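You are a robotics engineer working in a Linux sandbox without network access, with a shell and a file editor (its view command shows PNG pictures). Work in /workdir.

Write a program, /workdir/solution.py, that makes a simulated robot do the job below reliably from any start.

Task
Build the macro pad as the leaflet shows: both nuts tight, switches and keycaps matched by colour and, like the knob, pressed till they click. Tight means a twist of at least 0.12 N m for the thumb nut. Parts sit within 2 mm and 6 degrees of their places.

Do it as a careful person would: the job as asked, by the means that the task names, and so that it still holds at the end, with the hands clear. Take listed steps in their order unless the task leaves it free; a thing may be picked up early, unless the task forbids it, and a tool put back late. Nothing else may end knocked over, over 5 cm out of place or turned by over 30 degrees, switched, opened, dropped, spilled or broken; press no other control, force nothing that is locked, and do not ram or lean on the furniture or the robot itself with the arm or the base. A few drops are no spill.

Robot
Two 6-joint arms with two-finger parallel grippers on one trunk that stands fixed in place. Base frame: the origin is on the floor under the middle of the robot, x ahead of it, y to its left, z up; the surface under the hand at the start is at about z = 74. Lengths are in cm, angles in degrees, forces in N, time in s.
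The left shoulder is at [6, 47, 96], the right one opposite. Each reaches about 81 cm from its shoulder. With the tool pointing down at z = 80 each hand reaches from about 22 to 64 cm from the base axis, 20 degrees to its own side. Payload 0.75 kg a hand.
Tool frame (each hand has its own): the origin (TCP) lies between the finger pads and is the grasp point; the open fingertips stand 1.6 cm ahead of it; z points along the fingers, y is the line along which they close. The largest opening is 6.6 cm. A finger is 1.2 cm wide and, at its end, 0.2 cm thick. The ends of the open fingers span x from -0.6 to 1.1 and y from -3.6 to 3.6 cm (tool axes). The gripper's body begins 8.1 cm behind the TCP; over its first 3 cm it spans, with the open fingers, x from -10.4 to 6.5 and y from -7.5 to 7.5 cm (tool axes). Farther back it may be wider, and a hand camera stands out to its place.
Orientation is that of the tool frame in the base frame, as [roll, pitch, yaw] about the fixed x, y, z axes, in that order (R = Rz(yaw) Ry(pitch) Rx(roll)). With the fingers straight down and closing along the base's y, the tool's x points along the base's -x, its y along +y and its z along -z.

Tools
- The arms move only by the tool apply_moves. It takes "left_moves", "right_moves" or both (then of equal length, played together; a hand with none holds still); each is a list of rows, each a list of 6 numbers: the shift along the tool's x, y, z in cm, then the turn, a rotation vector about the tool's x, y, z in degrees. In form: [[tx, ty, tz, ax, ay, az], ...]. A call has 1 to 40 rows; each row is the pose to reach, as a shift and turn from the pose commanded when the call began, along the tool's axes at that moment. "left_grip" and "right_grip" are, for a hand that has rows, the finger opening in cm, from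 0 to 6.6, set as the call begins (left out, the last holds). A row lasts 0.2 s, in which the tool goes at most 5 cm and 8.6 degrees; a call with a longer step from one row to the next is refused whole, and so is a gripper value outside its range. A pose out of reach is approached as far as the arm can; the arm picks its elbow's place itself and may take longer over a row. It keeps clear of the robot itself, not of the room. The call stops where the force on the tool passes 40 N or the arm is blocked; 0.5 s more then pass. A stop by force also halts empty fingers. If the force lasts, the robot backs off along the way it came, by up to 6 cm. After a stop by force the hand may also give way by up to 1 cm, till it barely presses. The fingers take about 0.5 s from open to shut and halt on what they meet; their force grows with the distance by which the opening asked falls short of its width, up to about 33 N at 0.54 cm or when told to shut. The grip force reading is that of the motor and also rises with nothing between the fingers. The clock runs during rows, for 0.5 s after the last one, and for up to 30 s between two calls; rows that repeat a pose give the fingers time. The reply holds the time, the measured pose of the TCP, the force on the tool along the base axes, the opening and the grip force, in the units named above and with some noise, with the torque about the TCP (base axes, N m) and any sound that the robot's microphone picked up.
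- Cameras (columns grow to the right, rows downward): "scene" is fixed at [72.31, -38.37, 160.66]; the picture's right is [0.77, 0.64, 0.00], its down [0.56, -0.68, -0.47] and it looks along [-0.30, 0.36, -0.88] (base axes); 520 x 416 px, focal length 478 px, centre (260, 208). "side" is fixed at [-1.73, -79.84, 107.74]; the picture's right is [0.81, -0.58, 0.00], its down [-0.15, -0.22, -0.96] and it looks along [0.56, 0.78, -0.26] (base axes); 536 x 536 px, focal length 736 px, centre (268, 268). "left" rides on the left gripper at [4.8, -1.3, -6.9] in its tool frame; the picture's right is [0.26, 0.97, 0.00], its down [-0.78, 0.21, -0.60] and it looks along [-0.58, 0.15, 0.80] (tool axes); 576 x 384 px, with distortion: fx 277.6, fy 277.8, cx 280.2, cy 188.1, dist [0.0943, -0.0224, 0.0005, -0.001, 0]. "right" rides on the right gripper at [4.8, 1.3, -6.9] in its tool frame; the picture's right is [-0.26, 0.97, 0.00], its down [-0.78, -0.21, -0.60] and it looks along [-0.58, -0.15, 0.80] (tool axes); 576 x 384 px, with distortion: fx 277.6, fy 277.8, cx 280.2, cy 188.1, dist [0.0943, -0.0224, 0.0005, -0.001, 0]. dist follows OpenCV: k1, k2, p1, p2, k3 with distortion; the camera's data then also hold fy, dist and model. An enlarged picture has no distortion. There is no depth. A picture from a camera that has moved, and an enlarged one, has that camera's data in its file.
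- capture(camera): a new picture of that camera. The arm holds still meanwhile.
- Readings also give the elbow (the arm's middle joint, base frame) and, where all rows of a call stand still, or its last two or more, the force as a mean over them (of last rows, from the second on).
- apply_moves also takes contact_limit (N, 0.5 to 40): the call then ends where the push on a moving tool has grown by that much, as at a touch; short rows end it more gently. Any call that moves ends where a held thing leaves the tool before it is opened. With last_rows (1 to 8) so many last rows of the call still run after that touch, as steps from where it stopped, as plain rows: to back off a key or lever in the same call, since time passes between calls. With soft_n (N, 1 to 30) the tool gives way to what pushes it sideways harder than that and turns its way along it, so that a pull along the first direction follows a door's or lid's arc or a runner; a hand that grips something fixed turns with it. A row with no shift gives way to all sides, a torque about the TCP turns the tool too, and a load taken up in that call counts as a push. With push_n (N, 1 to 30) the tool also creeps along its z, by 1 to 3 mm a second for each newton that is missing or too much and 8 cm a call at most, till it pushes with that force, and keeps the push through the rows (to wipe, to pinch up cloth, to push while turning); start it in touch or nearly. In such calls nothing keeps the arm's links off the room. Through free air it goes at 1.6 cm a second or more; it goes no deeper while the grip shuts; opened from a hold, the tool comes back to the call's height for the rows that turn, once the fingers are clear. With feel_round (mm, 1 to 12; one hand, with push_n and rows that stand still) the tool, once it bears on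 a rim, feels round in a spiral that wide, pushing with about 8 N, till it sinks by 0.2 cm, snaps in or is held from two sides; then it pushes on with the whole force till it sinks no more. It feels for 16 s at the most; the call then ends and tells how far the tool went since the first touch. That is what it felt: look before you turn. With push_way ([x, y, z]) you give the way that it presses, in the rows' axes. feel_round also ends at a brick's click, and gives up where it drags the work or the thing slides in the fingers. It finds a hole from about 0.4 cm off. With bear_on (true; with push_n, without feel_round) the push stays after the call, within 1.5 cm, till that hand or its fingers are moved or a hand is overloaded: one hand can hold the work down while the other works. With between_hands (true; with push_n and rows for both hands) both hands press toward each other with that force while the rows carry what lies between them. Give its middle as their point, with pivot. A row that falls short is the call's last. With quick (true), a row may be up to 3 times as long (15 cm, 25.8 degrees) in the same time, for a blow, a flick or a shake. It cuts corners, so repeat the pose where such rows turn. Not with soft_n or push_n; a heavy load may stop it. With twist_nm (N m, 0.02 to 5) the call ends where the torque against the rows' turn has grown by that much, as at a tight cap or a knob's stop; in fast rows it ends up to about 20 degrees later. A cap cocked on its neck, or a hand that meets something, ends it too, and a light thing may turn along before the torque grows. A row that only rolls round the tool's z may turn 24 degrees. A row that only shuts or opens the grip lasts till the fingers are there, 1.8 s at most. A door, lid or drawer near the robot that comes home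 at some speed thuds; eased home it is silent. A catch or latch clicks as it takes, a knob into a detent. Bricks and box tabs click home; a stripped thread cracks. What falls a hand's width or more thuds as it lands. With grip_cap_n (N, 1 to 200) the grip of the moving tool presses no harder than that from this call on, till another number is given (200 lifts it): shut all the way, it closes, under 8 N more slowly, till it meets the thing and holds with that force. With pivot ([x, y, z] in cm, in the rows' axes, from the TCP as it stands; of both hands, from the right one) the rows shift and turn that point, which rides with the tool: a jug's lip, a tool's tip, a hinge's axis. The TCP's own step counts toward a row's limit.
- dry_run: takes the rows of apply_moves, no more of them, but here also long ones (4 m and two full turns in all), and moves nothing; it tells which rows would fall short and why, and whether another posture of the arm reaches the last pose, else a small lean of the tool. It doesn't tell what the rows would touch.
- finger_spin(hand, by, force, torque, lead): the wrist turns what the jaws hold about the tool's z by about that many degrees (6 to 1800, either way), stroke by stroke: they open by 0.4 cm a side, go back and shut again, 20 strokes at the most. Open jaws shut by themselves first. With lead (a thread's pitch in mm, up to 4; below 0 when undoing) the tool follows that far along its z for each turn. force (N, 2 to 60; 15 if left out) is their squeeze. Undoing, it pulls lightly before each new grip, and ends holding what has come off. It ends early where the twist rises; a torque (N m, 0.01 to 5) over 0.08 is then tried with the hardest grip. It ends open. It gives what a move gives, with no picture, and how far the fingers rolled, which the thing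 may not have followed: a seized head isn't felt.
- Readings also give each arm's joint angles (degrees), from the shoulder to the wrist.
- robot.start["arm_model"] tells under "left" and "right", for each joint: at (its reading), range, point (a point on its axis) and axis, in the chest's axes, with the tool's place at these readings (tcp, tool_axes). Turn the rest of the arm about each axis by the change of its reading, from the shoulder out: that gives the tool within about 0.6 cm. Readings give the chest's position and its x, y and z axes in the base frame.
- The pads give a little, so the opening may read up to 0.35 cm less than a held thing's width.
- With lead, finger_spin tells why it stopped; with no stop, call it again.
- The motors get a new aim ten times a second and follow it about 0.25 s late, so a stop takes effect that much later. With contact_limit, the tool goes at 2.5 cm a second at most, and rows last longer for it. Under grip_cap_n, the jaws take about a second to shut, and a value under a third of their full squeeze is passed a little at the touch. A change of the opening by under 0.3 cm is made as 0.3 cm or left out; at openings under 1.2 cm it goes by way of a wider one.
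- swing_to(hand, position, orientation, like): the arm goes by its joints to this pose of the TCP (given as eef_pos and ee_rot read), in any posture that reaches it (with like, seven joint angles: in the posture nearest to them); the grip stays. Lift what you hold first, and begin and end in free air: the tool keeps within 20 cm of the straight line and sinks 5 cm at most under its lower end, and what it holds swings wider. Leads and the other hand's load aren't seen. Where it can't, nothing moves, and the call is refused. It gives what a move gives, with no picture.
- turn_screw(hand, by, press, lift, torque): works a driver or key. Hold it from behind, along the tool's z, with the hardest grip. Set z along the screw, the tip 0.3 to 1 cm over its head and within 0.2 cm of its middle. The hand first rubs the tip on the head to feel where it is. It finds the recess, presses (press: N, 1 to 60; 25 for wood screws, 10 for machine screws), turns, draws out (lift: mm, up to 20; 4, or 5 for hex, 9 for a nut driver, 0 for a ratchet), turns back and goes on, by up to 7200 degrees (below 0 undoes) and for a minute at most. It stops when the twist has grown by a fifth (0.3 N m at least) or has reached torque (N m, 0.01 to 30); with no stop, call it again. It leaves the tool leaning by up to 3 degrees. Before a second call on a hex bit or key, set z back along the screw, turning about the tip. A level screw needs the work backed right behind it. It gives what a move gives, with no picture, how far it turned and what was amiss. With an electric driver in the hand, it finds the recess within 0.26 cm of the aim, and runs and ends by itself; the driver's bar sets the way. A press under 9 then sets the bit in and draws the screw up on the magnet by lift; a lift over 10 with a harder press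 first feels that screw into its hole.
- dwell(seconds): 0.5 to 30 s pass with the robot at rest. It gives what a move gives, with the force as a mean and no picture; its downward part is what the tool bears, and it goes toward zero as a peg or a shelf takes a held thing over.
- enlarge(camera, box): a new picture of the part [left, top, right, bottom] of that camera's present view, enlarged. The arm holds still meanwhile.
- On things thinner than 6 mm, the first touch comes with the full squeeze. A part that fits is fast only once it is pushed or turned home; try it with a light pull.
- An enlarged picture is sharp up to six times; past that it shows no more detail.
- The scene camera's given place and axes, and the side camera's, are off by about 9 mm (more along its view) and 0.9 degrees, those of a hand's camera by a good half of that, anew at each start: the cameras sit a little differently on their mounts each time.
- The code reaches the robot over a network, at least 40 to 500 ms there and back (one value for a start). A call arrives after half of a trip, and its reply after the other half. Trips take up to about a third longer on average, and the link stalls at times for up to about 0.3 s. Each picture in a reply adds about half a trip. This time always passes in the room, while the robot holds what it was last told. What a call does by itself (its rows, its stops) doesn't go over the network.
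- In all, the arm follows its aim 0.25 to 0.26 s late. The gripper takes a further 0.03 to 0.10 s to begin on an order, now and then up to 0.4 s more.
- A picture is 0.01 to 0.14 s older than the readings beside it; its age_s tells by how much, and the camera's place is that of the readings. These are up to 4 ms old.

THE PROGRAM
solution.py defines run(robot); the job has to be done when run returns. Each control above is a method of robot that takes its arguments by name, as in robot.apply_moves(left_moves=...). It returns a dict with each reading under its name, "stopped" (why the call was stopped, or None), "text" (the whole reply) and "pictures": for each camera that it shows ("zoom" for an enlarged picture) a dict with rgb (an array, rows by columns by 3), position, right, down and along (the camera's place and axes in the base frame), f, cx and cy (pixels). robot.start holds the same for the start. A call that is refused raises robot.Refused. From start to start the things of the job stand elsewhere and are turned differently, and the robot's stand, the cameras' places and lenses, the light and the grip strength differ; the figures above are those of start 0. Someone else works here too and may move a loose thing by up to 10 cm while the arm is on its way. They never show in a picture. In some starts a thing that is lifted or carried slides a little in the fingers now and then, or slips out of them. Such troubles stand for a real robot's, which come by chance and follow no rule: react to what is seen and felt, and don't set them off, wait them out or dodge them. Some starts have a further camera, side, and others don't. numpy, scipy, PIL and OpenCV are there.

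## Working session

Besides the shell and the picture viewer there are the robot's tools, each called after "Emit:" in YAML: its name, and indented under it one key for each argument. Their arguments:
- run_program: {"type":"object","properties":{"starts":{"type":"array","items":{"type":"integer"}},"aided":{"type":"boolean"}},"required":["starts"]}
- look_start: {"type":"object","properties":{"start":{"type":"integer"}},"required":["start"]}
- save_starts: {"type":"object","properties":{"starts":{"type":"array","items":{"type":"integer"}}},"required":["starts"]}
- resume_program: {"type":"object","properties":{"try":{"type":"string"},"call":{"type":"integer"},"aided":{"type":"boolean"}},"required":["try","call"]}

Start 0 reads:
time: 0.0
left_eef_pos: [34.15, 9.05, 102.2]
left_ee_rot: [179.0, -0.8, 179.8]
left_wrist_force: [0.2, 0.1, -0.1]
left_ft_torque: [0.05, 0.03, 0.0]
left_width: 6.59
left_gripper_force: 0.0
left_joint angles: [53.4, 24.2, 0.0, 63.5, 0.0, 93.7, 53.1]
left_elbow: [16.59, 32.81, 120.89]
right_eef_pos: [36.24, -28.62, 99.49]
right_ee_rot: [-179.3, -0.9, -179.7]
right_wrist_force: [-0.8, -0.1, 0.2]
right_ft_torque: [0.02, 0.03, 0.0]
right_width: 6.59
right_gripper_force: 0.1
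right_joint angles: [31.4, 1.0, 0.0, 101.3, -0.1, 78.8, 31.0]
right_elbow: [11.5, -43.62, 125.9]
chest position: [0.01, 0.0, 96.0]
chest axes: [[1.0, 0.0, 0.0], [0.0, 1.0, 0.0], [0.0, 0.0, 1.0]]
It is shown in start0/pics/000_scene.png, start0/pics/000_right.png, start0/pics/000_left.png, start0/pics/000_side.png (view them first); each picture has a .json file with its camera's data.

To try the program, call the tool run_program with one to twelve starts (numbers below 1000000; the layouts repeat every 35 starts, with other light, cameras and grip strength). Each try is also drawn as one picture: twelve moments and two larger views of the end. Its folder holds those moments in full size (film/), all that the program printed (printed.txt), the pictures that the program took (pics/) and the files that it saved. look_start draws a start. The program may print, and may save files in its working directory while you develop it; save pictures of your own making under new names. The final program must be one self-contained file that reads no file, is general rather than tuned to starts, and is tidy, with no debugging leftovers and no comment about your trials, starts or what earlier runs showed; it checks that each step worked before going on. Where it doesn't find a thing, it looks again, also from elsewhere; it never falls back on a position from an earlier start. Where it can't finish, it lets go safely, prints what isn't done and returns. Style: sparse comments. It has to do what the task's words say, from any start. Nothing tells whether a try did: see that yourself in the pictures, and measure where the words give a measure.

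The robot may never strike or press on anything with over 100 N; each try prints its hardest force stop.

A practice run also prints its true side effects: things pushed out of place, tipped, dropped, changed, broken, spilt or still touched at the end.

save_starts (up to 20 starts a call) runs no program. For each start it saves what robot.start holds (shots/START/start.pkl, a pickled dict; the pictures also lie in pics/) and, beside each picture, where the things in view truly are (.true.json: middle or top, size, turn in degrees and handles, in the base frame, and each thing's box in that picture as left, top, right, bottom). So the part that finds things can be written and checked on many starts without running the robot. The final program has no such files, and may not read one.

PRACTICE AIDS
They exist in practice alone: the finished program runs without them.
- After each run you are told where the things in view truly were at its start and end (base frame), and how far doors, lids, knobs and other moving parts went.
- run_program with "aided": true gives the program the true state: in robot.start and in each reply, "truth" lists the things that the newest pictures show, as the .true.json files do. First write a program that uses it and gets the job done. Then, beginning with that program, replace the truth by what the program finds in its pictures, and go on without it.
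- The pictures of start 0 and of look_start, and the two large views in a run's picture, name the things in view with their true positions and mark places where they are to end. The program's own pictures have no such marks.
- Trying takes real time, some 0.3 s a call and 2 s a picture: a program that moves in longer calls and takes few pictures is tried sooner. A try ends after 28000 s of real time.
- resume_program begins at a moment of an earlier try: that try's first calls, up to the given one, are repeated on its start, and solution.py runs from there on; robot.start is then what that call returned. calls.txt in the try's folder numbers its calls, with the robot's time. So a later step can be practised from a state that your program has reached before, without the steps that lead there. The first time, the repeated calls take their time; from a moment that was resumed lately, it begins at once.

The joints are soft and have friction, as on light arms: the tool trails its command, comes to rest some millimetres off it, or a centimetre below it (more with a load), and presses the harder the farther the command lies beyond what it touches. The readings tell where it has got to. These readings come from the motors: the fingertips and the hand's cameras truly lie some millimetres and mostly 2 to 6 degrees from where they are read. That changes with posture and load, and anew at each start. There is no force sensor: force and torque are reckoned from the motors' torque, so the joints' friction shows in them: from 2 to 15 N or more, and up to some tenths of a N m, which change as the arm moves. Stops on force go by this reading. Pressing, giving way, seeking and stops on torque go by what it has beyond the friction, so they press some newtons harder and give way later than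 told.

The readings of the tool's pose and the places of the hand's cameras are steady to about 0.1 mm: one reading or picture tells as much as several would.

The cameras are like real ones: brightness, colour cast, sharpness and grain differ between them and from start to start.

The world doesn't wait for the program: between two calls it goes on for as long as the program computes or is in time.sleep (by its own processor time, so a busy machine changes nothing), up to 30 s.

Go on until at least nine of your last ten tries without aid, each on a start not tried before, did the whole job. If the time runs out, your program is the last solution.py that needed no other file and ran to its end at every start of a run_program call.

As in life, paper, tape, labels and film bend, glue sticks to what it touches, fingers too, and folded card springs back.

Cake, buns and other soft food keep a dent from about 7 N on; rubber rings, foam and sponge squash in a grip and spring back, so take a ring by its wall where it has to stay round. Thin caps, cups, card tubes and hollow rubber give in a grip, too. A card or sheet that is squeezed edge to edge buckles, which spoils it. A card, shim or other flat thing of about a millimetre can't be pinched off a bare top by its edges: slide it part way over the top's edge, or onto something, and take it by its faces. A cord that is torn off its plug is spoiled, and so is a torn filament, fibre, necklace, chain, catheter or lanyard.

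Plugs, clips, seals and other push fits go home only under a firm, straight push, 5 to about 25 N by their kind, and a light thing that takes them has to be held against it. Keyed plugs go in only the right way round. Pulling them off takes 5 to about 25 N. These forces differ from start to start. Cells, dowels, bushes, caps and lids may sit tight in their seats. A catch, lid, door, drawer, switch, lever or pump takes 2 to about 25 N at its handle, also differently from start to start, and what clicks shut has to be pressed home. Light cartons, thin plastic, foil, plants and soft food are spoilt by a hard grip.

```bash
cd /workdir; ls -laR . | head -50; cat start0/pics/*.json; nproc; free -g; python3 -c "import cv2, numpy, scipy; print(cv2.__version__, numpy.__version__, scipy.__version__)"
```

```text
.:
total 16
drwxr-xr-x  4 agent agent 4096 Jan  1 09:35 .
drwxr-xr-x 22 root  root  4096 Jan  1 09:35 ..
drwxr-xr-x  2 agent agent 4096 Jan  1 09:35 pics
drwxr-xr-x  3 agent agent 4096 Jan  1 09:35 start0

./pics:
total 8
drwxr-xr-x 2 agent agent 4096 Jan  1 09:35 .
drwxr-xr-x 4 agent agent 4096 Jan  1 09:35 ..

./start0:
total 12
drwxr-xr-x 3 agent agent 4096 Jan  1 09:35 .
drwxr-xr-x 4 agent agent 4096 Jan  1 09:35 ..
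drwxr-xr-x 2 agent agent 4096 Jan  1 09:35 pics

./start0/pics:
total 1512
drwxr-xr-x 2 agent agent   4096 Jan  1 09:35 .
drwxr-xr-x 3 agent agent   4096 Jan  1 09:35 ..
-rw-r--r-- 1 agent agent    271 Jan  1  1970 000_left.json
-rw-r--r-- 1 agent agent 334121 Jan  1  1970 000_left.png
-rw-r--r-- 1 agent agent    274 Jan  1  1970 000_right.json
-rw-r--r-- 1 agent agent 300280 Jan  1  1970 000_right.png
-rw-r--r-- 1 agent agent    195 Jan  1  1970 000_scene.json
-rw-r--r-- 1 agent agent 406844 Jan  1  1970 000_scene.png
-rw-r--r-- 1 agent agent    194 Jan  1  1970 000_side.json
-rw-r--r-- 1 agent agent 474818 Jan  1  1970 000_side.png
{"position": [29.58, 7.74, 109.2], "right": [-0.2509, 0.9678, 0.0214], "down": [0.7855, 0.1906, 0.5888], "along": [0.5657, 0.1646, -0.8079], "f": 277.6, "cx": 280.2, "cy": 188.1, "fy": 277.8, "dist": [0.0943, -0.0224, 0.0005, -0.001, 0], "model": "radial", "age_s": 0.03}{"position": [31.54, -27.3, 106.38], "right": [0.2519, 0.9677, -0.015], "down": [0.787, -0.1958, 0.5852], "along": [0.5633, -0.1592, -0.8108], "f": 277.6, "cx": 280.2, "cy": 188.1, "fy": 277.8, "dist": [0.0943, -0.0224, 0.0005, -0.001, 0], "model": "radial", "age_s": 0.041}{"position": [72.31, -38.37, 160.66], "right": [0.7712, 0.6366, 0.0], "down": [0.5617, -0.6805, -0.4706], "along": [-0.2995, 0.3629, -0.8824], "f": 478.0, "cx": 260.0, "cy": 208.0, "age_s": 0.11}{"position": [-1.73, -79.84, 107.74], "right": [0.8134, -0.5817, 0.0], "down": [-0.154, -0.2153, -0.9643], "along": [0.561, 0.7844, -0.2647], "f": 736.3, "cx": 268.0, "cy": 268.0, "age_s": 0.09}2
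               total        used        free      shared  buff/cache   available
Mem:               3           0           3           0           0           3
Swap:              0           0           0
4.12.0 2.3.5 1.16.1
```

View /workdir/start0/pics/000_scene.png

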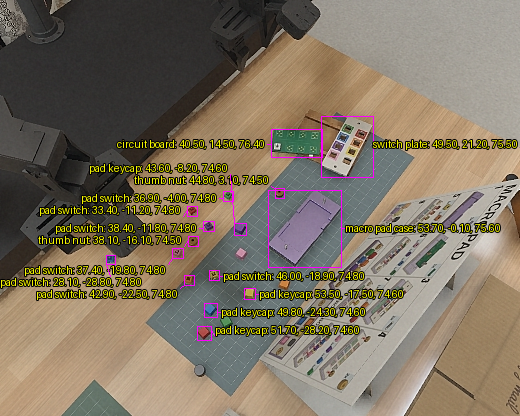

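View /workdir/start0/pics/000_right.png

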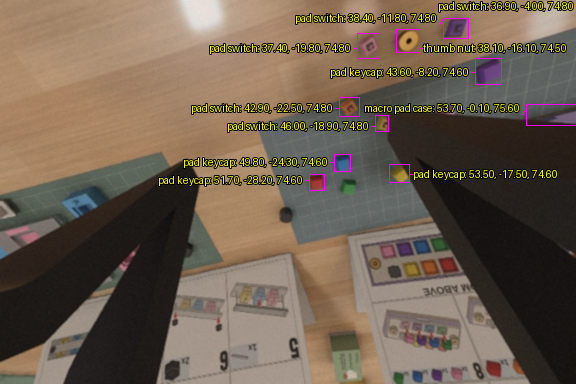

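View /workdir/start0/pics/000_left.png

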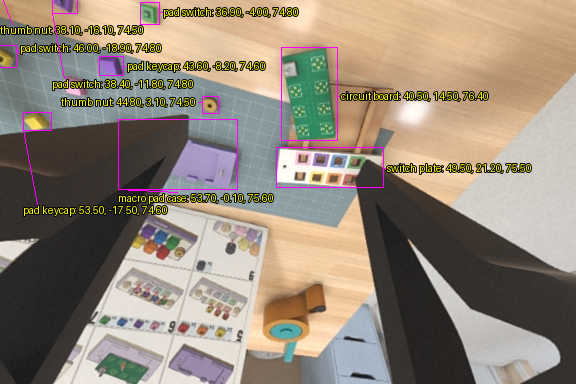

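View /workdir/start0/pics/000_side.png

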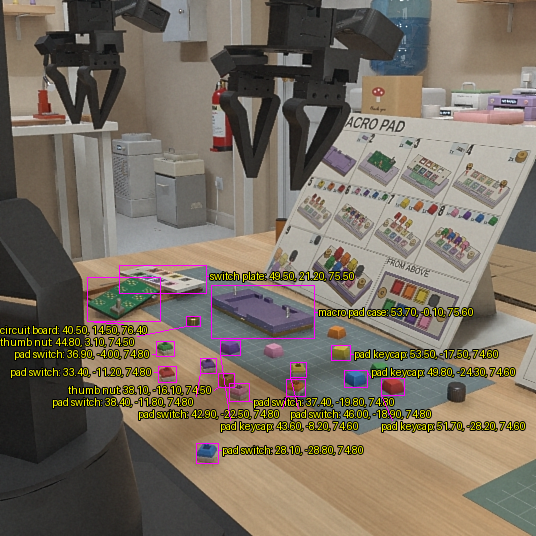

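Emit:
save_starts:
  starts: [0,1,2,3,4,5,6,7,8,9,10,11,12,13,14,15,16,17,18,19]

```text
shots/0: start.pkl, pics/000_scene.true.json, pics/000_right.true.json, pics/000_left.true.json, pics/000_side.true.json
shots/1: start.pkl, pics/000_scene.true.json, pics/000_right.true.json, pics/000_left.true.json, pics/000_side.true.json
shots/2: start.pkl, pics/000_scene.true.json, pics/000_right.true.json, pics/000_left.true.json, pics/000_side.true.json
shots/3: start.pkl, pics/000_scene.true.json, pics/000_right.true.json, pics/000_left.true.json, pics/000_side.true.json
shots/4: start.pkl, pics/000_scene.true.json, pics/000_right.true.json, pics/000_left.true.json, pics/000_side.true.json
shots/5: start.pkl, pics/000_scene.true.json, pics/000_right.true.json, pics/000_left.true.json, pics/000_side.true.json
shots/6: start.pkl, pics/000_scene.true.json, pics/000_right.true.json, pics/000_left.true.json, pics/000_side.true.json
shots/7: start.pkl, pics/000_scene.true.json, pics/000_right.true.json, pics/000_left.true.json, pics/000_side.true.json
shots/8: start.pkl, pics/000_scene.true.json, pics/000_right.true.json, pics/000_left.true.json, pics/000_side.true.json
shots/9: start.pkl, pics/000_scene.true.json, pics/000_right.true.json, pics/000_left.true.json, pics/000_side.true.json
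shots/10: start.pkl, pics/000_scene.true.json, pics/000_right.true.json, pics/000_left.true.json, pics/000_side.true.json
shots/11: start.pkl, pics/000_scene.true.json, pics/000_right.true.json, pics/000_left.true.json, pics/000_side.true.json
shots/12: start.pkl, pics/000_scene.true.json, pics/000_right.true.json, pics/000_left.true.json, pics/000_side.true.json
shots/13: start.pkl, pics/000_scene.true.json, pics/000_right.true.json, pics/000_left.true.json, pics/000_side.true.json
shots/14: start.pkl, pics/000_scene.true.json, pics/000_right.true.json, pics/000_left.true.json, pics/000_side.true.json
shots/15: start.pkl, pics/000_scene.true.json, pics/000_right.true.json, pics/000_left.true.json, pics/000_side.true.json
shots/16: start.pkl, pics/000_scene.true.json, pics/000_right.true.json, pics/000_left.true.json, pics/000_side.true.json
shots/17: start.pkl, pics/000_scene.true.json, pics/000_right.true.json, pics/000_left.true.json, pics/000_side.true.json
shots/18: start.pkl, pics/000_scene.true.json, pics/000_right.true.json, pics/000_left.true.json, pics/000_side.true.json
shots/19: start.pkl, pics/000_scene.true.json, pics/000_right.true.json, pics/000_left.true.json, pics/000_side.true.json
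```

Emit:
look_start:
  start: 1

```text
time: 0.0
left_eef_pos: [42.63, 35.68, 107.51]
left_ee_rot: [179.6, -1.0, 180.0]
left_wrist_force: [-0.6, -0.8, -0.5]
left_ft_torque: [-0.03, -0.02, 0.0]
left_width: 6.6
left_gripper_force: 0.0
left_joint angles: [17.2, 5.5, 0.0, 80.2, -0.1, 95.4, 17.1]
left_elbow: [14.41, 44.4, 125.29]
right_eef_pos: [34.88, -4.08, 99.42]
right_ee_rot: [-178.9, -0.8, -179.5]
right_wrist_force: [0.3, 0.1, 0.5]
right_ft_torque: [0.0, 0.0, -0.01]
right_width: 6.6
right_gripper_force: 0.0
right_joint angles: [56.0, 35.6, 0.0, 49.7, 0.1, 96.1, 55.5]
right_elbow: [18.51, -28.52, 116.91]
chest position: [0.01, 0.0, 96.0]
chest axes: [[1.0, 0.0, 0.0], [0.0, 1.0, 0.0], [0.0, 0.0, 1.0]]
pictures: runs/002_start1/pics/000_scene.png, runs/002_start1/pics/000_right.png, runs/002_start1/pics/000_left.png, runs/002_start1/pics/000_side.png
```

```bash
cd /workdir; ls shots/0 shots/0/pics; cat shots/0/pics/000_scene.true.json; echo; cat shots/0/pics/000_side.true.json; python3 -c "
import pickle
s=pickle.load(open('shots/0/start.pkl','rb'))
for k,v in s.items():
    if k!='pictures': print(k,':',v)
for k,v in s['pictures'].items(): print(k,{a:(b if a!='rgb' else b.shape) for a,b in v.items()})
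"
```

```text
shots/0:
pics
start.pkl

shots/0/pics:
000_left.json
000_left.png
000_left.true.json
000_right.json
000_right.png
000_right.true.json
000_scene.json
000_scene.png
000_scene.true.json
000_side.json
000_side.png
000_side.true.json
{"time_s": 0.0, "things": [{"name": "macro pad case", "centre": [53.7, -0.1, 75.6], "size": [15.6, 6.6, 3.3], "yaw": -90.0, "tilt": 0, "foot_top_z": [74.0, 77.3], "box": [268, 190, 341, 267]}, {"name": "circuit board", "centre": [40.5, 14.5, 76.4], "size": [10.6, 5.8, 2.6], "yaw": -151.0, "tilt": 19, "foot_top_z": [73.8, 79.1], "box": [271, 129, 322, 157]}, {"name": "switch plate", "centre": [49.5, 21.2, 75.5], "size": [14.8, 5.8, 0.5], "yaw": -79.0, "tilt": 0, "foot_top_z": [75.3, 75.8], "box": [321, 116, 373, 177]}, {"name": "thumb nut", "centre": [38.1, -16.1, 74.5], "size": [1.8, 1.8, 1.0], "yaw": 19.0, "tilt": 0, "foot_top_z": [74.0, 75.0], "box": [188, 236, 198, 246]}, {"name": "thumb nut", "centre": [44.8, 3.1, 74.5], "size": [1.8, 1.8, 1.0], "yaw": -123.0, "tilt": 0, "foot_top_z": [74.0, 75.0], "box": [275, 188, 284, 198]}, {"name": "pad switch", "centre": [36.9, -4.0, 74.8], "size": [1.6, 1.6, 1.5], "yaw": 94.0, "tilt": 0, "foot_top_z": [74.0, 75.5], "box": [223, 191, 233, 201]}, {"name": "pad switch", "centre": [33.4, -11.2, 74.8], "size": [1.6, 1.6, 1.5], "yaw": -12.0, "tilt": 0, "foot_top_z": [74.0, 75.5], "box": [187, 206, 197, 216]}, {"name": "pad switch", "centre": [37.4, -19.8, 74.8], "size": [1.6, 1.6, 1.5], "yaw": 108.0, "tilt": 0, "foot_top_z": [74.0, 75.5], "box": [172, 248, 183, 258]}, {"name": "pad switch", "centre": [28.1, -28.8, 74.8], "size": [1.6, 1.6, 1.5], "yaw": 131.0, "tilt": 0, "foot_top_z": [74.0, 75.5], "box": [106, 255, 115, 264]}, {"name": "pad switch", "centre": [46.0, -18.9, 74.8], "size": [1.6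, 1.6, 1.5], "yaw": -119.0, "tilt": 0, "foot_top_z": [74.0, 75.5], "box": [209, 270, 219, 280]}, {"name": "pad switch", "centre": [38.4, -11.8, 74.8], "size": [1.6, 1.6, 1.5], "yaw": -106.0, "tilt": 0, "foot_top_z": [74.0, 75.5], "box": [203, 221, 214, 231]}, {"name": "pad switch", "centre": [42.9, -22.5, 74.8], "size": [1.6, 1.6, 1.5], "yaw": -66.0, "tilt": 0, "foot_top_z": [74.0, 75.5], "box": [184, 275, 194, 285]}, {"name": "pad keycap", "centre": [43.6, -8.2, 74.6], "size": [1.8, 1.8, 1.2], "yaw": -169.0, "tilt": 0, "foot_top_z": [74.0, 75.2], "box": [234, 223, 246, 235]}, {"name": "pad keycap", "centre": [53.5, -17.5, 74.6], "size": [1.8, 1.8, 1.2], "yaw": -151.0, "tilt": 0, "foot_top_z": [74.0, 75.2], "box": [244, 288, 255, 299]}, {"name": "pad keycap", "centre": [49.8, -24.3, 74.6], "size": [1.8, 1.8, 1.2], "yaw": -92.0, "tilt": 0, "foot_top_z": [74.0, 75.2], "box": [204, 303, 217, 317]}, {"name": "pad keycap", "centre": [51.7, -28.2, 74.6], "size": [1.8, 1.8, 1.2], "yaw": -98.0, "tilt": 0, "foot_top_z": [74.0, 75.2], "box": [197, 326, 211, 340]}]}
{"time_s": 0.0, "things": [{"name": "macro pad case", "centre": [53.7, -0.1, 75.6], "size": [15.6, 6.6, 3.3], "yaw": -90.0, "tilt": 0, "foot_top_z": [74.0, 77.3], "box": [211, 285, 314, 338]}, {"name": "circuit board", "centre": [40.5, 14.5, 76.4], "size": [10.6, 5.8, 2.6], "yaw": -151.0, "tilt": 19, "foot_top_z": [73.8, 79.1], "box": [87, 277, 160, 321]}, {"name": "switch plate", "centre": [49.5, 21.2, 75.5], "size": [14.8, 5.8, 0.5], "yaw": -79.0, "tilt": 0, "foot_top_z": [75.3, 75.8], "box": [119, 265, 206, 293]}, {"name": "thumb nut", "centre": [38.1, -16.1, 74.5], "size": [1.8, 1.8, 1.0], "yaw": 19.0, "tilt": 0, "foot_top_z": [74.0, 75.0], "box": [218, 373, 234, 387]}, {"name": "thumb nut", "centre": [44.8, 3.1, 74.5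], "size": [1.8, 1.8, 1.0], "yaw": -123.0, "tilt": 0, "foot_top_z": [74.0, 75.0], "box": [186, 316, 200, 326]}, {"name": "pad switch", "centre": [36.9, -4.0, 74.8], "size": [1.6, 1.6, 1.5], "yaw": 94.0, "tilt": 0, "foot_top_z": [74.0, 75.5], "box": [156, 341, 174, 356]}, {"name": "pad switch", "centre": [33.4, -11.2, 74.8], "size": [1.6, 1.6, 1.5], "yaw": -12.0, "tilt": 0, "foot_top_z": [74.0, 75.5], "box": [158, 366, 176, 382]}, {"name": "pad switch", "centre": [37.4, -19.8, 74.8], "size": [1.6, 1.6, 1.5], "yaw": 108.0, "tilt": 0, "foot_top_z": [74.0, 75.5], "box": [229, 383, 249, 401]}, {"name": "pad switch", "centre": [28.1, -28.8, 74.8], "size": [1.6, 1.6, 1.5], "yaw": 131.0, "tilt": 0, "foot_top_z": [74.0, 75.5], "box": [196, 443, 218, 463]}, {"name": "pad switch", "centre": [46.0, -18.9, 74.8], "size": [1.6, 1.6, 1.5], "yaw": -119.0, "tilt": 0, "foot_top_z": [74.0, 75.5], "box": [290, 362, 306, 377]}, {"name": "pad switch", "centre": [38.4, -11.8, 74.8], "size": [1.6, 1.6, 1.5], "yaw": -106.0, "tilt": 0, "foot_top_z": [74.0, 75.5], "box": [200, 358, 216, 373]}, {"name": "pad switch", "centre": [42.9, -22.5, 74.8], "size": [1.6, 1.6, 1.5], "yaw": -66.0, "tilt": 0, "foot_top_z": [74.0, 75.5], "box": [286, 379, 305, 396]}, {"name": "pad keycap", "centre": [43.6, -8.2, 74.6], "size": [1.8, 1.8, 1.2], "yaw": -169.0, "tilt": 0, "foot_top_z": [74.0, 75.2], "box": [220, 340, 240, 355]}, {"name": "pad keycap", "centre": [53.5, -17.5, 74.6], "size": [1.8, 1.8, 1.2], "yaw": -151.0, "tilt": 0, "foot_top_z": [74.0, 75.2], "box": [331, 345, 350, 360]}, {"name": "pad keycap", "centre": [49.8, -24.3, 74.6], "size": [1.8, 1.8, 1.2], "yaw": -92.0, "tilt": 0, "foot_top_z": [74.0, 75.2], "box": [344, 370, 367, 387]}, {"name": "pad keycap", "centre": [51.7, -28.2, 74.6], "size": [1.8,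 1.8, 1.2], "yaw": -98.0, "tilt": 0, "foot_top_z": [74.0, 75.2], "box": [381, 378, 404, 395]}]}stopped : None
text : time: 0.0
left_eef_pos: [34.15, 9.05, 102.2]
left_ee_rot: [179.0, -0.8, 179.8]
left_wrist_force: [0.2, 0.1, -0.1]
left_ft_torque: [0.05, 0.03, 0.0]
left_width: 6.59
left_gripper_force: 0.0
left_joint angles: [53.4, 24.2, 0.0, 63.5, 0.0, 93.7, 53.1]
left_elbow: [16.59, 32.81, 120.89]
right_eef_pos: [36.24, -28.62, 99.49]
right_ee_rot: [-179.3, -0.9, -179.7]
right_wrist_force: [-0.8, -0.1, 0.2]
right_ft_torque: [0.02, 0.03, 0.0]
right_width: 6.59
right_gripper_force: 0.1
right_joint angles: [31.4, 1.0, 0.0, 101.3, -0.1, 78.8, 31.0]
right_elbow: [11.5, -43.62, 125.9]
chest position: [0.01, 0.0, 96.0]
chest axes: [[1.0, 0.0, 0.0], [0.0, 1.0, 0.0], [0.0, 0.0, 1.0]]
time : 0.0
left_eef_pos : [34.15, 9.05, 102.2]
left_ee_rot : [179.0, -0.8, 179.8]
left_wrist_force : [0.2, 0.1, -0.1]
left_ft_torque : [0.05, 0.03, 0.0]
left_width : 6.59
left_gripper_force : 0.0
left_joint angles : [53.4, 24.2, 0.0, 63.5, 0.0, 93.7, 53.1]
left_elbow : [16.59, 32.81, 120.89]
right_eef_pos : [36.24, -28.62, 99.49]
right_ee_rot : [-179.3, -0.9, -179.7]
right_wrist_force : [-0.8, -0.1, 0.2]
right_ft_torque : [0.02, 0.03, 0.0]
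right_width : 6.59
right_gripper_force : 0.1
right_joint angles : [31.4, 1.0, 0.0, 101.3, -0.1, 78.8, 31.0]
right_elbow : [11.5, -43.62, 125.9]
chest position : [0.01, 0.0, 96.0]
chest axes : [[1.0, 0.0, 0.0], [0.0, 1.0, 0.0], [0.0, 0.0, 1.0]]
arm_model : {'left': {'at': [53.41, 24.17, 0.0, 63.47, 0.05, 93.66, 53.15], 'range': [[-175.0, 175.0], [-104.0, 70.0], [0.0, 0.0], [2.0, 178.0], [-175.0, 175.0], [-105.0, 126.0], [-175.0, 175.0]], 'point': [[6.0, 47.0, -4.81], [6.0, 47.0, 0.0], [6.0, 47.0, 0.0], [16.56, 32.78, 24.93], [28.47, 16.73, 25.76], [34.43, 8.71, 26.17], [34.28, 8.89, 15.7]], 'axis': [[0.0, 0.0, -1.0], [0.8029, 0.5961, 0.0], [0.0, 0.0, 0.0], [0.8029, 0.5961, 0.0], [-0.5956, 0.8022, -0.0412], [0.8029, 0.5961, -0.0008], [0.0142, -0.0177, 0.9997]], 'slides': [False, False, False, False, False, False, False], 'tcp': [34.15, 9.06, 6.2], 'tool_axes': [[-0.9999, 0.0038, 0.0135], [0.004, 0.9998, 0.0176], [-0.0134, 0.0177, -0.9998]]}, 'right': {'at': [31.37, 1.02, 0.0, 101.34, -0.07, 78.81, 31.02], 'range': [[-175.0, 175.0], [-104.0, 70.0], [0.0, 0.0], [2.0, 178.0], [-175.0, 175.0], [-105.0, 126.0], [-175.0, 175.0]], 'point': [[6.0, -47.0, -4.8], [6.0, -47.0, 0.0], [6.0, -47.0, 0.0], [11.54, -43.62, 29.89], [28.22, -33.45, 25.61], [36.56, -28.37, 23.47], [36.39, -28.49, 13.0]], 'axis': [[0.0, 0.0, 1.0], [-0.5205, 0.8538, 0.0], [0.0, 0.0, 0.0], [-0.5205, 0.8538, 0.0], [0.8341, 0.5085, -0.214], [-0.5208, 0.8537, -0.0012], [-0.0167, -0.0117, -0.9998]], 'slides': [False, False, False, False, False, False, False], 'tcp': [36.23, -28.6, 3.5], 'tool_axes': [[-0.9999, -0.0054, 0.016], [-0.0055, 0.9999, -0.0116], [-0.0159, -0.0117, -0.9998]]}}
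scene {'position': array([ 72.31, -38.37, 160.66]), 'right': array([0.7712, 0.6366, 0.    ]), 'down': array([ 0.5617, -0.6805, -0.4706]), 'along': array([-0.2995,  0.3629, -0.8824]), 'f': 478.0, 'cx': 260.0, 'cy': 208.0, 'age_s': 0.11, 'rgb': (416, 520, 3)}
right {'position': array([ 31.54, -27.3 , 106.38]), 'right': array([ 0.2519,  0.9677, -0.015 ]), 'down': array([ 0.787 , -0.1958,  0.5852]), 'along': array([ 0.5633, -0.1592, -0.8108]), 'f': 277.6, 'cx': 280.2, 'cy': 188.1, 'fy': 277.8, 'dist': array([ 0.0943, -0.0224,  0.0005, -0.001 ,  0.    ]), 'model': 'radial', 'age_s': 0.041, 'rgb': (384, 576, 3)}
left {'position': array([ 29.58,   7.74, 109.2 ]), 'right': array([-0.2509,  0.9678,  0.0214]), 'down': array([0.7855, 0.1906, 0.5888]), 'along': array([ 0.5657,  0.1646, -0.8079]), 'f': 277.6, 'cx': 280.2, 'cy': 188.1, 'fy': 277.8, 'dist': array([ 0.0943, -0.0224,  0.0005, -0.001 ,  0.    ]), 'model': 'radial', 'age_s': 0.03, 'rgb': (384, 576, 3)}
side {'position': array([ -1.73, -79.84, 107.74]), 'right': array([ 0.8134, -0.5817,  0.    ]), 'down': array([-0.154 , -0.2153, -0.9643]), 'along': array([ 0.561 ,  0.7844, -0.2647]), 'f': 736.3, 'cx': 268.0, 'cy': 268.0, 'age_s': 0.09, 'rgb': (536, 536, 3)}
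```

View /workdir/runs/002_start1/pics/000_scene.png

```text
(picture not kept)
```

View /workdir/runs/002_start1/pics/000_side.png

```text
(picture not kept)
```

Emit:
save_starts:
  starts: [20,21,22,23,24,25,26,27,28,29,30,31,32,33,34]

```text
shots/20: start.pkl, pics/000_scene.true.json, pics/000_right.true.json, pics/000_left.true.json, pics/000_side.true.json
shots/21: start.pkl, pics/000_scene.true.json, pics/000_right.true.json, pics/000_left.true.json, pics/000_side.true.json
shots/22: start.pkl, pics/000_scene.true.json, pics/000_right.true.json, pics/000_left.true.json, pics/000_side.true.json
shots/23: start.pkl, pics/000_scene.true.json, pics/000_right.true.json, pics/000_left.true.json, pics/000_side.true.json
shots/24: start.pkl, pics/000_scene.true.json, pics/000_right.true.json, pics/000_left.true.json, pics/000_side.true.json
shots/25: start.pkl, pics/000_scene.true.json, pics/000_right.true.json, pics/000_left.true.json, pics/000_side.true.json
shots/26: start.pkl, pics/000_scene.true.json, pics/000_right.true.json, pics/000_left.true.json, pics/000_side.true.json
shots/27: start.pkl, pics/000_scene.true.json, pics/000_right.true.json, pics/000_left.true.json, pics/000_side.true.json
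shots/28: start.pkl, pics/000_scene.true.json, pics/000_right.true.json, pics/000_left.true.json, pics/000_side.true.json
shots/29: start.pkl, pics/000_scene.true.json, pics/000_right.true.json, pics/000_left.true.json, pics/000_side.true.json
shots/30: start.pkl, pics/000_scene.true.json, pics/000_right.true.json, pics/000_left.true.json, pics/000_side.true.json
shots/31: start.pkl, pics/000_scene.true.json, pics/000_right.true.json, pics/000_left.true.json, pics/000_side.true.json
shots/32: start.pkl, pics/000_scene.true.json, pics/000_right.true.json, pics/000_left.true.json, pics/000_side.true.json
shots/33: start.pkl, pics/000_scene.true.json, pics/000_right.true.json, pics/000_left.true.json, pics/000_side.true.json
shots/34: start.pkl, pics/000_scene.true.json, pics/000_right.true.json, pics/000_left.true.json, pics/000_side.true.json
```

```bash
cd /workdir; mkdir -p tools view; cat > tools/mont.py <<'E'
import sys,cv2,numpy as np
def mont(files,out,cols=3,scale=1.0,labels=None):
    ims=[cv2.imread(f) if isinstance(f,str) else f for f in files]
    ims=[cv2.resize(i,None,fx=scale,fy=scale,interpolation=cv2.INTER_AREA if scale<1 else cv2.INTER_CUBIC) for i in ims]
    h=max(i.shape[0] for i in ims);w=max(i.shape[1] for i in ims)
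    rows=(len(ims)+cols-1)//cols
    M=np.zeros((rows*h,cols*w,3),np.uint8)
    for k,i in enumerate(ims):
        r,c=divmod(k,cols);M[r*h:r*h+i.shape[0],c*w:c*w+i.shape[1]]=i
        l=labels[k] if labels else (files[k][-28:] if isinstance(files[k],str) else str(k))
        cv2.putText(M,l,(c*w+4,r*h+14),0,0.45,(0,255,255),1)
    cv2.imwrite(out,M)
if __name__=='__main__':
    mont(sys.argv[4:],sys.argv[1],int(sys.argv[2]),float(sys.argv[3]))
E
python3 tools/mont.py view/m1.png 3 1 $(for i in 2 3 4 5 6 7 8 9 10; do echo shots/$i/pics/000_scene.png; done)
python3 - <<'E'
import json,glob,pickle
for i in range(20):
    T={}
    for f in glob.glob(f'/workdir/shots/{i}/pics/*.true.json'):
        for t in json.load(open(f))['things']:
            T[(t['name'],tuple(t['centre']))]=t
    s=pickle.load(open(f'/workdir/shots/{i}/start.pkl','rb'))
    print(i,list(s['pictures']),s['left_eef_pos'],s['right_eef_pos'],s['chest position'],s['arm_model']['left']['point'][1])
    for k,t in T.items():
        if t['name'] in('macro pad case','circuit board','switch plate'): print('   ',t['name'],t['centre'],t['size'],t['yaw'],t['tilt'],t['foot_top_z'])
    print('   ',sorted(set(k[0] for k in T)))
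E
```

```text
0 ['scene', 'right', 'left', 'side'] [34.15, 9.05, 102.2] [36.24, -28.62, 99.49] [0.01, 0.0, 96.0] [6.0, 47.0, 0.0]
    macro pad case [53.7, -0.1, 75.6] [15.6, 6.6, 3.3] -90.0 0 [74.0, 77.3]
    circuit board [40.5, 14.5, 76.4] [10.6, 5.8, 2.6] -151.0 19 [73.8, 79.1]
    switch plate [49.5, 21.2, 75.5] [14.8, 5.8, 0.5] -79.0 0 [75.3, 75.8]
    ['circuit board', 'macro pad case', 'pad keycap', 'pad switch', 'switch plate', 'thumb nut']
1 ['scene', 'right', 'left', 'side'] [42.63, 35.68, 107.51] [34.88, -4.08, 99.42] [0.01, 0.0, 96.0] [6.0, 47.0, 0.0]
    macro pad case [46.1, 14.9, 75.6] [15.6, 6.6, 3.3] -92.0 0 [74.0, 77.3]
    circuit board [38.8, 38.8, 76.3] [10.6, 5.8, 2.6] 58.0 13 [73.9, 78.8]
    switch plate [47.7, 45.8, 75.5] [14.8, 5.8, 0.5] -53.0 0 [75.3, 75.8]
    ['circuit board', 'macro pad case', 'pad keycap', 'pad switch', 'switch plate', 'thumb nut']
2 ['scene', 'right', 'left', 'side'] [38.02, 17.27, 97.58] [33.77, -9.85, 98.44] [0.01, -0.01, 96.01] [6.0, 47.0, 0.0]
    macro pad case [51.9, 11.2, 75.6] [15.6, 6.6, 3.3] -91.0 0 [74.0, 77.3]
    circuit board [30.7, 8.7, 75.3] [10.6, 5.8, 2.6] 61.0 0 [74.0, 76.6]
    switch plate [54.0, 28.3, 75.5] [14.8, 5.8, 0.5] -92.0 0 [75.3, 75.8]
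    ['circuit board', 'macro pad case', 'pad keycap', 'pad switch', 'switch plate', 'thumb nut']
3 ['scene', 'right', 'left', 'side'] [31.58, 15.92, 104.69] [28.08, -6.44, 103.53] [0.0, -0.01, 96.0] [6.0, 47.0, 0.0]
    macro pad case [53.6, 16.0, 75.6] [15.6, 6.6, 3.3] -85.0 0 [74.0, 77.3]
    circuit board [41.7, 43.9, 76.2] [10.6, 5.8, 2.6] -85.0 9 [74.0, 78.4]
    switch plate [50.5, 38.7, 75.5] [14.8, 5.8, 0.5] -78.0 0 [75.3, 75.8]
    ['circuit board', 'macro pad case', 'pad keycap', 'pad switch', 'switch plate', 'thumb nut']
4 ['scene', 'right', 'left', 'side'] [36.78, 25.28, 104.61] [34.9, -4.47, 101.98] [-0.01, -0.0, 96.01] [6.0, 47.0, 0.0]
    macro pad case [51.9, 19.6, 75.6] [15.6, 6.6, 3.3] -110.0 0 [74.0, 77.3]
    circuit board [33.5, 33.4, 75.3] [10.6, 5.8, 2.6] 172.0 0 [74.0, 76.6]
    switch plate [51.0, 38.3, 75.5] [14.8, 5.8, 0.5] -85.0 0 [75.3, 75.8]
    ['circuit board', 'macro pad case', 'pad keycap', 'pad switch', 'switch plate', 'thumb nut']
5 ['scene', 'right', 'left', 'side'] [33.79, 10.24, 101.34] [44.34, -29.54, 99.54] [-0.02, 0.0, 96.02] [6.0, 47.0, 0.0]
    macro pad case [44.4, 3.0, 75.6] [15.6, 6.6, 3.3] -99.0 0 [74.0, 77.3]
    circuit board [34.0, 9.4, 75.3] [10.6, 5.8, 2.6] -108.0 0 [74.0, 76.6]
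    switch plate [47.7, 29.0, 75.5] [14.8, 5.8, 0.5] -77.0 0 [75.3, 75.8]
    ['circuit board', 'macro pad case', 'pad keycap', 'pad switch', 'switch plate', 'thumb nut']
6 ['scene', 'right', 'left', 'side'] [32.36, 14.3, 105.93] [34.03, -8.89, 97.04] [0.0, 0.02, 96.02] [6.0, 47.0, 0.0]
    macro pad case [54.9, 13.4, 75.6] [15.6, 6.6, 3.3] -105.0 0 [74.0, 77.3]
    circuit board [40.5, 3.4, 75.3] [10.6, 5.8, 2.6] 0.0 0 [74.0, 76.6]
    switch plate [48.9, 33.9, 75.5] [14.8, 5.8, 0.5] -70.0 0 [75.3, 75.8]
    ['circuit board', 'macro pad case', 'pad keycap', 'pad switch', 'switch plate', 'thumb nut']
7 ['scene', 'right', 'left', 'side'] [26.88, 10.83, 106.71] [34.4, -23.74, 105.01] [-0.02, -0.01, 96.01] [6.0, 47.0, 0.0]
    macro pad case [52.7, 7.8, 75.6] [15.6, 6.6, 3.3] -95.0 0 [74.0, 77.3]
    circuit board [40.5, 16.4, 75.3] [10.6, 5.8, 2.6] 23.0 0 [74.0, 76.6]
    switch plate [53.3, 30.8, 75.5] [14.8, 5.8, 0.5] -81.0 0 [75.3, 75.8]
    ['circuit board', 'macro pad case', 'pad keycap', 'pad switch', 'switch plate', 'thumb nut']
8 ['scene', 'right', 'left', 'side'] [30.83, 17.4, 105.17] [27.51, -8.71, 106.81] [0.0, -0.0, 96.01] [6.0, 47.0, 0.0]
    macro pad case [48.8, 15.9, 75.6] [15.6, 6.6, 3.3] -104.0 0 [74.0, 77.3]
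    circuit board [37.0, 16.1, 75.9] [10.6, 5.8, 2.6] -99.0 6 [74.0, 77.7]
    switch plate [44.7, 34.0, 75.5] [14.8, 5.8, 0.5] -88.0 0 [75.3, 75.8]
    ['circuit board', 'macro pad case', 'pad keycap', 'pad switch', 'switch plate', 'thumb nut']
9 ['scene', 'right', 'left', 'side'] [35.44, 22.23, 106.0] [33.33, -11.39, 100.32] [0.01, -0.0, 96.01] [6.0, 47.0, 0.0]
    macro pad case [45.2, 9.4, 75.6] [15.6, 6.6, 3.3] -93.0 0 [74.0, 77.3]
    circuit board [29.7, 7.2, 75.3] [10.6, 5.8, 2.6] 111.0 0 [74.0, 76.6]
    switch plate [51.9, 28.8, 75.5] [14.8, 5.8, 0.5] -85.0 0 [75.3, 75.8]
    ['circuit board', 'macro pad case', 'pad keycap', 'pad switch', 'switch plate', 'thumb nut']
10 ['scene', 'right', 'left', 'side'] [40.33, 36.84, 107.84] [34.18, -8.31, 100.59] [0.02, -0.01, 96.0] [6.0, 47.0, 0.0]
    macro pad case [48.6, 20.9, 75.6] [15.6, 6.6, 3.3] -83.0 0 [74.0, 77.3]
    circuit board [37.1, 43.2, 76.5] [10.6, 5.8, 2.6] 30.0 12 [74.4, 78.5]
    switch plate [46.5, 43.4, 75.5] [14.8, 5.8, 0.5] -72.0 0 [75.3, 75.8]
    ['circuit board', 'macro pad case', 'pad keycap', 'pad switch', 'switch plate', 'thumb nut']
11 ['scene', 'right', 'left', 'side'] [37.43, 18.42, 99.84] [31.39, -16.22, 107.71] [0.01, 0.0, 95.99] [6.0, 47.0, 0.0]
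    macro pad case [52.4, 13.8, 75.6] [15.6, 6.6, 3.3] -162.0 0 [74.0, 77.3]
    circuit board [45.5, 36.6, 76.1] [10.6, 5.8, 2.6] -55.0 8 [74.0, 78.2]
    switch plate [54.5, 31.6, 75.5] [14.8, 5.8, 0.5] -67.0 0 [75.3, 75.8]
    ['circuit board', 'macro pad case', 'pad keycap', 'pad switch', 'switch plate', 'thumb nut']
12 ['scene', 'right', 'left', 'side'] [38.37, 16.41, 98.29] [31.92, -15.08, 102.79] [0.0, 0.02, 95.99] [6.0, 47.0, 0.0]
    macro pad case [53.8, 10.6, 75.6] [15.6, 6.6, 3.3] 90.0 0 [74.0, 77.3]
    circuit board [37.2, 24.4, 75.3] [10.6, 5.8, 2.6] -135.0 0 [74.0, 76.6]
    switch plate [56.3, 28.5, 75.5] [14.8, 5.8, 0.5] -90.0 0 [75.3, 75.8]
    ['circuit board', 'macro pad case', 'pad keycap', 'pad switch', 'switch plate', 'thumb nut']
13 ['scene', 'right', 'left', 'side'] [46.79, 34.03, 98.24] [33.18, -11.96, 103.36] [0.01, 0.0, 96.0] [6.0, 47.0, 0.0]
    macro pad case [52.6, 12.8, 75.6] [15.6, 6.6, 3.3] -85.0 0 [74.0, 77.3]
    circuit board [38.4, 23.9, 75.3] [10.6, 5.8, 2.6] -78.0 0 [74.0, 76.6]
    switch plate [54.0, 33.0, 75.5] [14.8, 5.8, 0.5] -97.0 0 [75.3, 75.8]
    ['circuit board', 'macro pad case', 'pad keycap', 'pad switch', 'switch plate', 'thumb nut']
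14 ['scene', 'right', 'left', 'side'] [35.16, 22.77, 107.53] [27.68, -8.22, 104.58] [0.0, -0.01, 96.01] [6.0, 47.0, 0.0]
    macro pad case [46.0, 13.3, 75.6] [15.6, 6.6, 3.3] -88.0 0 [74.0, 77.3]
    circuit board [36.8, 39.6, 76.2] [10.6, 5.8, 2.6] -107.0 13 [74.0, 78.4]
    switch plate [50.5, 37.7, 75.5] [14.8, 5.8, 0.5] -92.0 0 [75.3, 75.8]
    ['circuit board', 'macro pad case', 'pad keycap', 'pad switch', 'switch plate', 'thumb nut']
15 ['scene', 'right', 'left', 'side'] [33.48, 11.22, 100.63] [36.3, -20.71, 105.23] [0.02, -0.02, 96.0] [6.0, 47.0, 0.0]
    macro pad case [50.0, 5.6, 75.6] [15.6, 6.6, 3.3] -82.0 0 [74.0, 77.3]
    circuit board [39.5, 2.9, 75.3] [10.6, 5.8, 2.6] 72.0 0 [74.0, 76.6]
    switch plate [49.7, 31.1, 75.5] [14.8, 5.8, 0.5] -105.0 0 [75.3, 75.8]
    ['circuit board', 'macro pad case', 'pad keycap', 'pad switch', 'switch plate', 'thumb nut']
16 ['scene', 'right', 'left', 'side'] [36.71, 19.99, 103.63] [38.76, -15.19, 94.99] [-0.0, 0.0, 96.0] [6.0, 47.0, 0.0]
    macro pad case [43.8, 11.8, 75.6] [15.6, 6.6, 3.3] -72.0 0 [74.0, 77.3]
    circuit board [37.6, 30.6, 76.3] [10.6, 5.8, 2.6] 30.0 11 [74.0, 78.6]
    switch plate [49.6, 35.2, 75.5] [14.8, 5.8, 0.5] -96.0 0 [75.3, 75.8]
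    ['circuit board', 'macro pad case', 'pad keycap', 'pad switch', 'switch plate', 'thumb nut']
17 ['scene', 'right', 'left', 'side'] [36.26, 20.72, 102.06] [32.92, -12.74, 102.18] [-0.01, 0.0, 96.02] [6.0, 47.0, 0.0]
    macro pad case [44.8, 10.6, 75.6] [15.6, 6.6, 3.3] -178.0 0 [74.0, 77.3]
    circuit board [29.7, 34.5, 76.0] [10.6, 5.8, 2.6] 179.0 8 [74.0, 77.9]
    switch plate [46.6, 30.0, 75.5] [14.8, 5.8, 0.5] -87.0 0 [75.3, 75.8]
    ['circuit board', 'macro pad case', 'pad keycap', 'pad switch', 'switch plate', 'thumb nut']
18 ['scene', 'right', 'left', 'side'] [38.31, 33.6, 103.26] [35.05, -2.55, 99.61] [0.0, 0.0, 96.0] [6.0, 47.0, 0.0]
    macro pad case [43.6, 20.0, 75.6] [15.6, 6.6, 3.3] -93.0 0 [74.0, 77.3]
    circuit board [31.3, 21.2, 75.3] [10.6, 5.8, 2.6] -143.0 0 [74.0, 76.6]
    switch plate [52.6, 41.4, 75.5] [14.8, 5.8, 0.5] -77.0 0 [75.3, 75.8]
    ['circuit board', 'macro pad case', 'pad keycap', 'pad switch', 'switch plate', 'thumb nut']
19 ['scene', 'right', 'left', 'side'] [32.37, 14.18, 100.42] [33.6, -10.6, 100.96] [0.01, 0.0, 96.01] [6.0, 47.0, 0.0]
    macro pad case [47.0, 15.8, 75.6] [15.6, 6.6, 3.3] 107.0 0 [74.0, 77.3]
    circuit board [38.9, 45.9, 75.3] [10.6, 5.8, 2.6] 47.0 0 [74.0, 76.6]
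    switch plate [49.6, 33.7, 75.5] [14.8, 5.8, 0.5] -116.0 0 [75.3, 75.8]
    ['circuit board', 'macro pad case', 'pad keycap', 'pad switch', 'switch plate', 'thumb nut']
```

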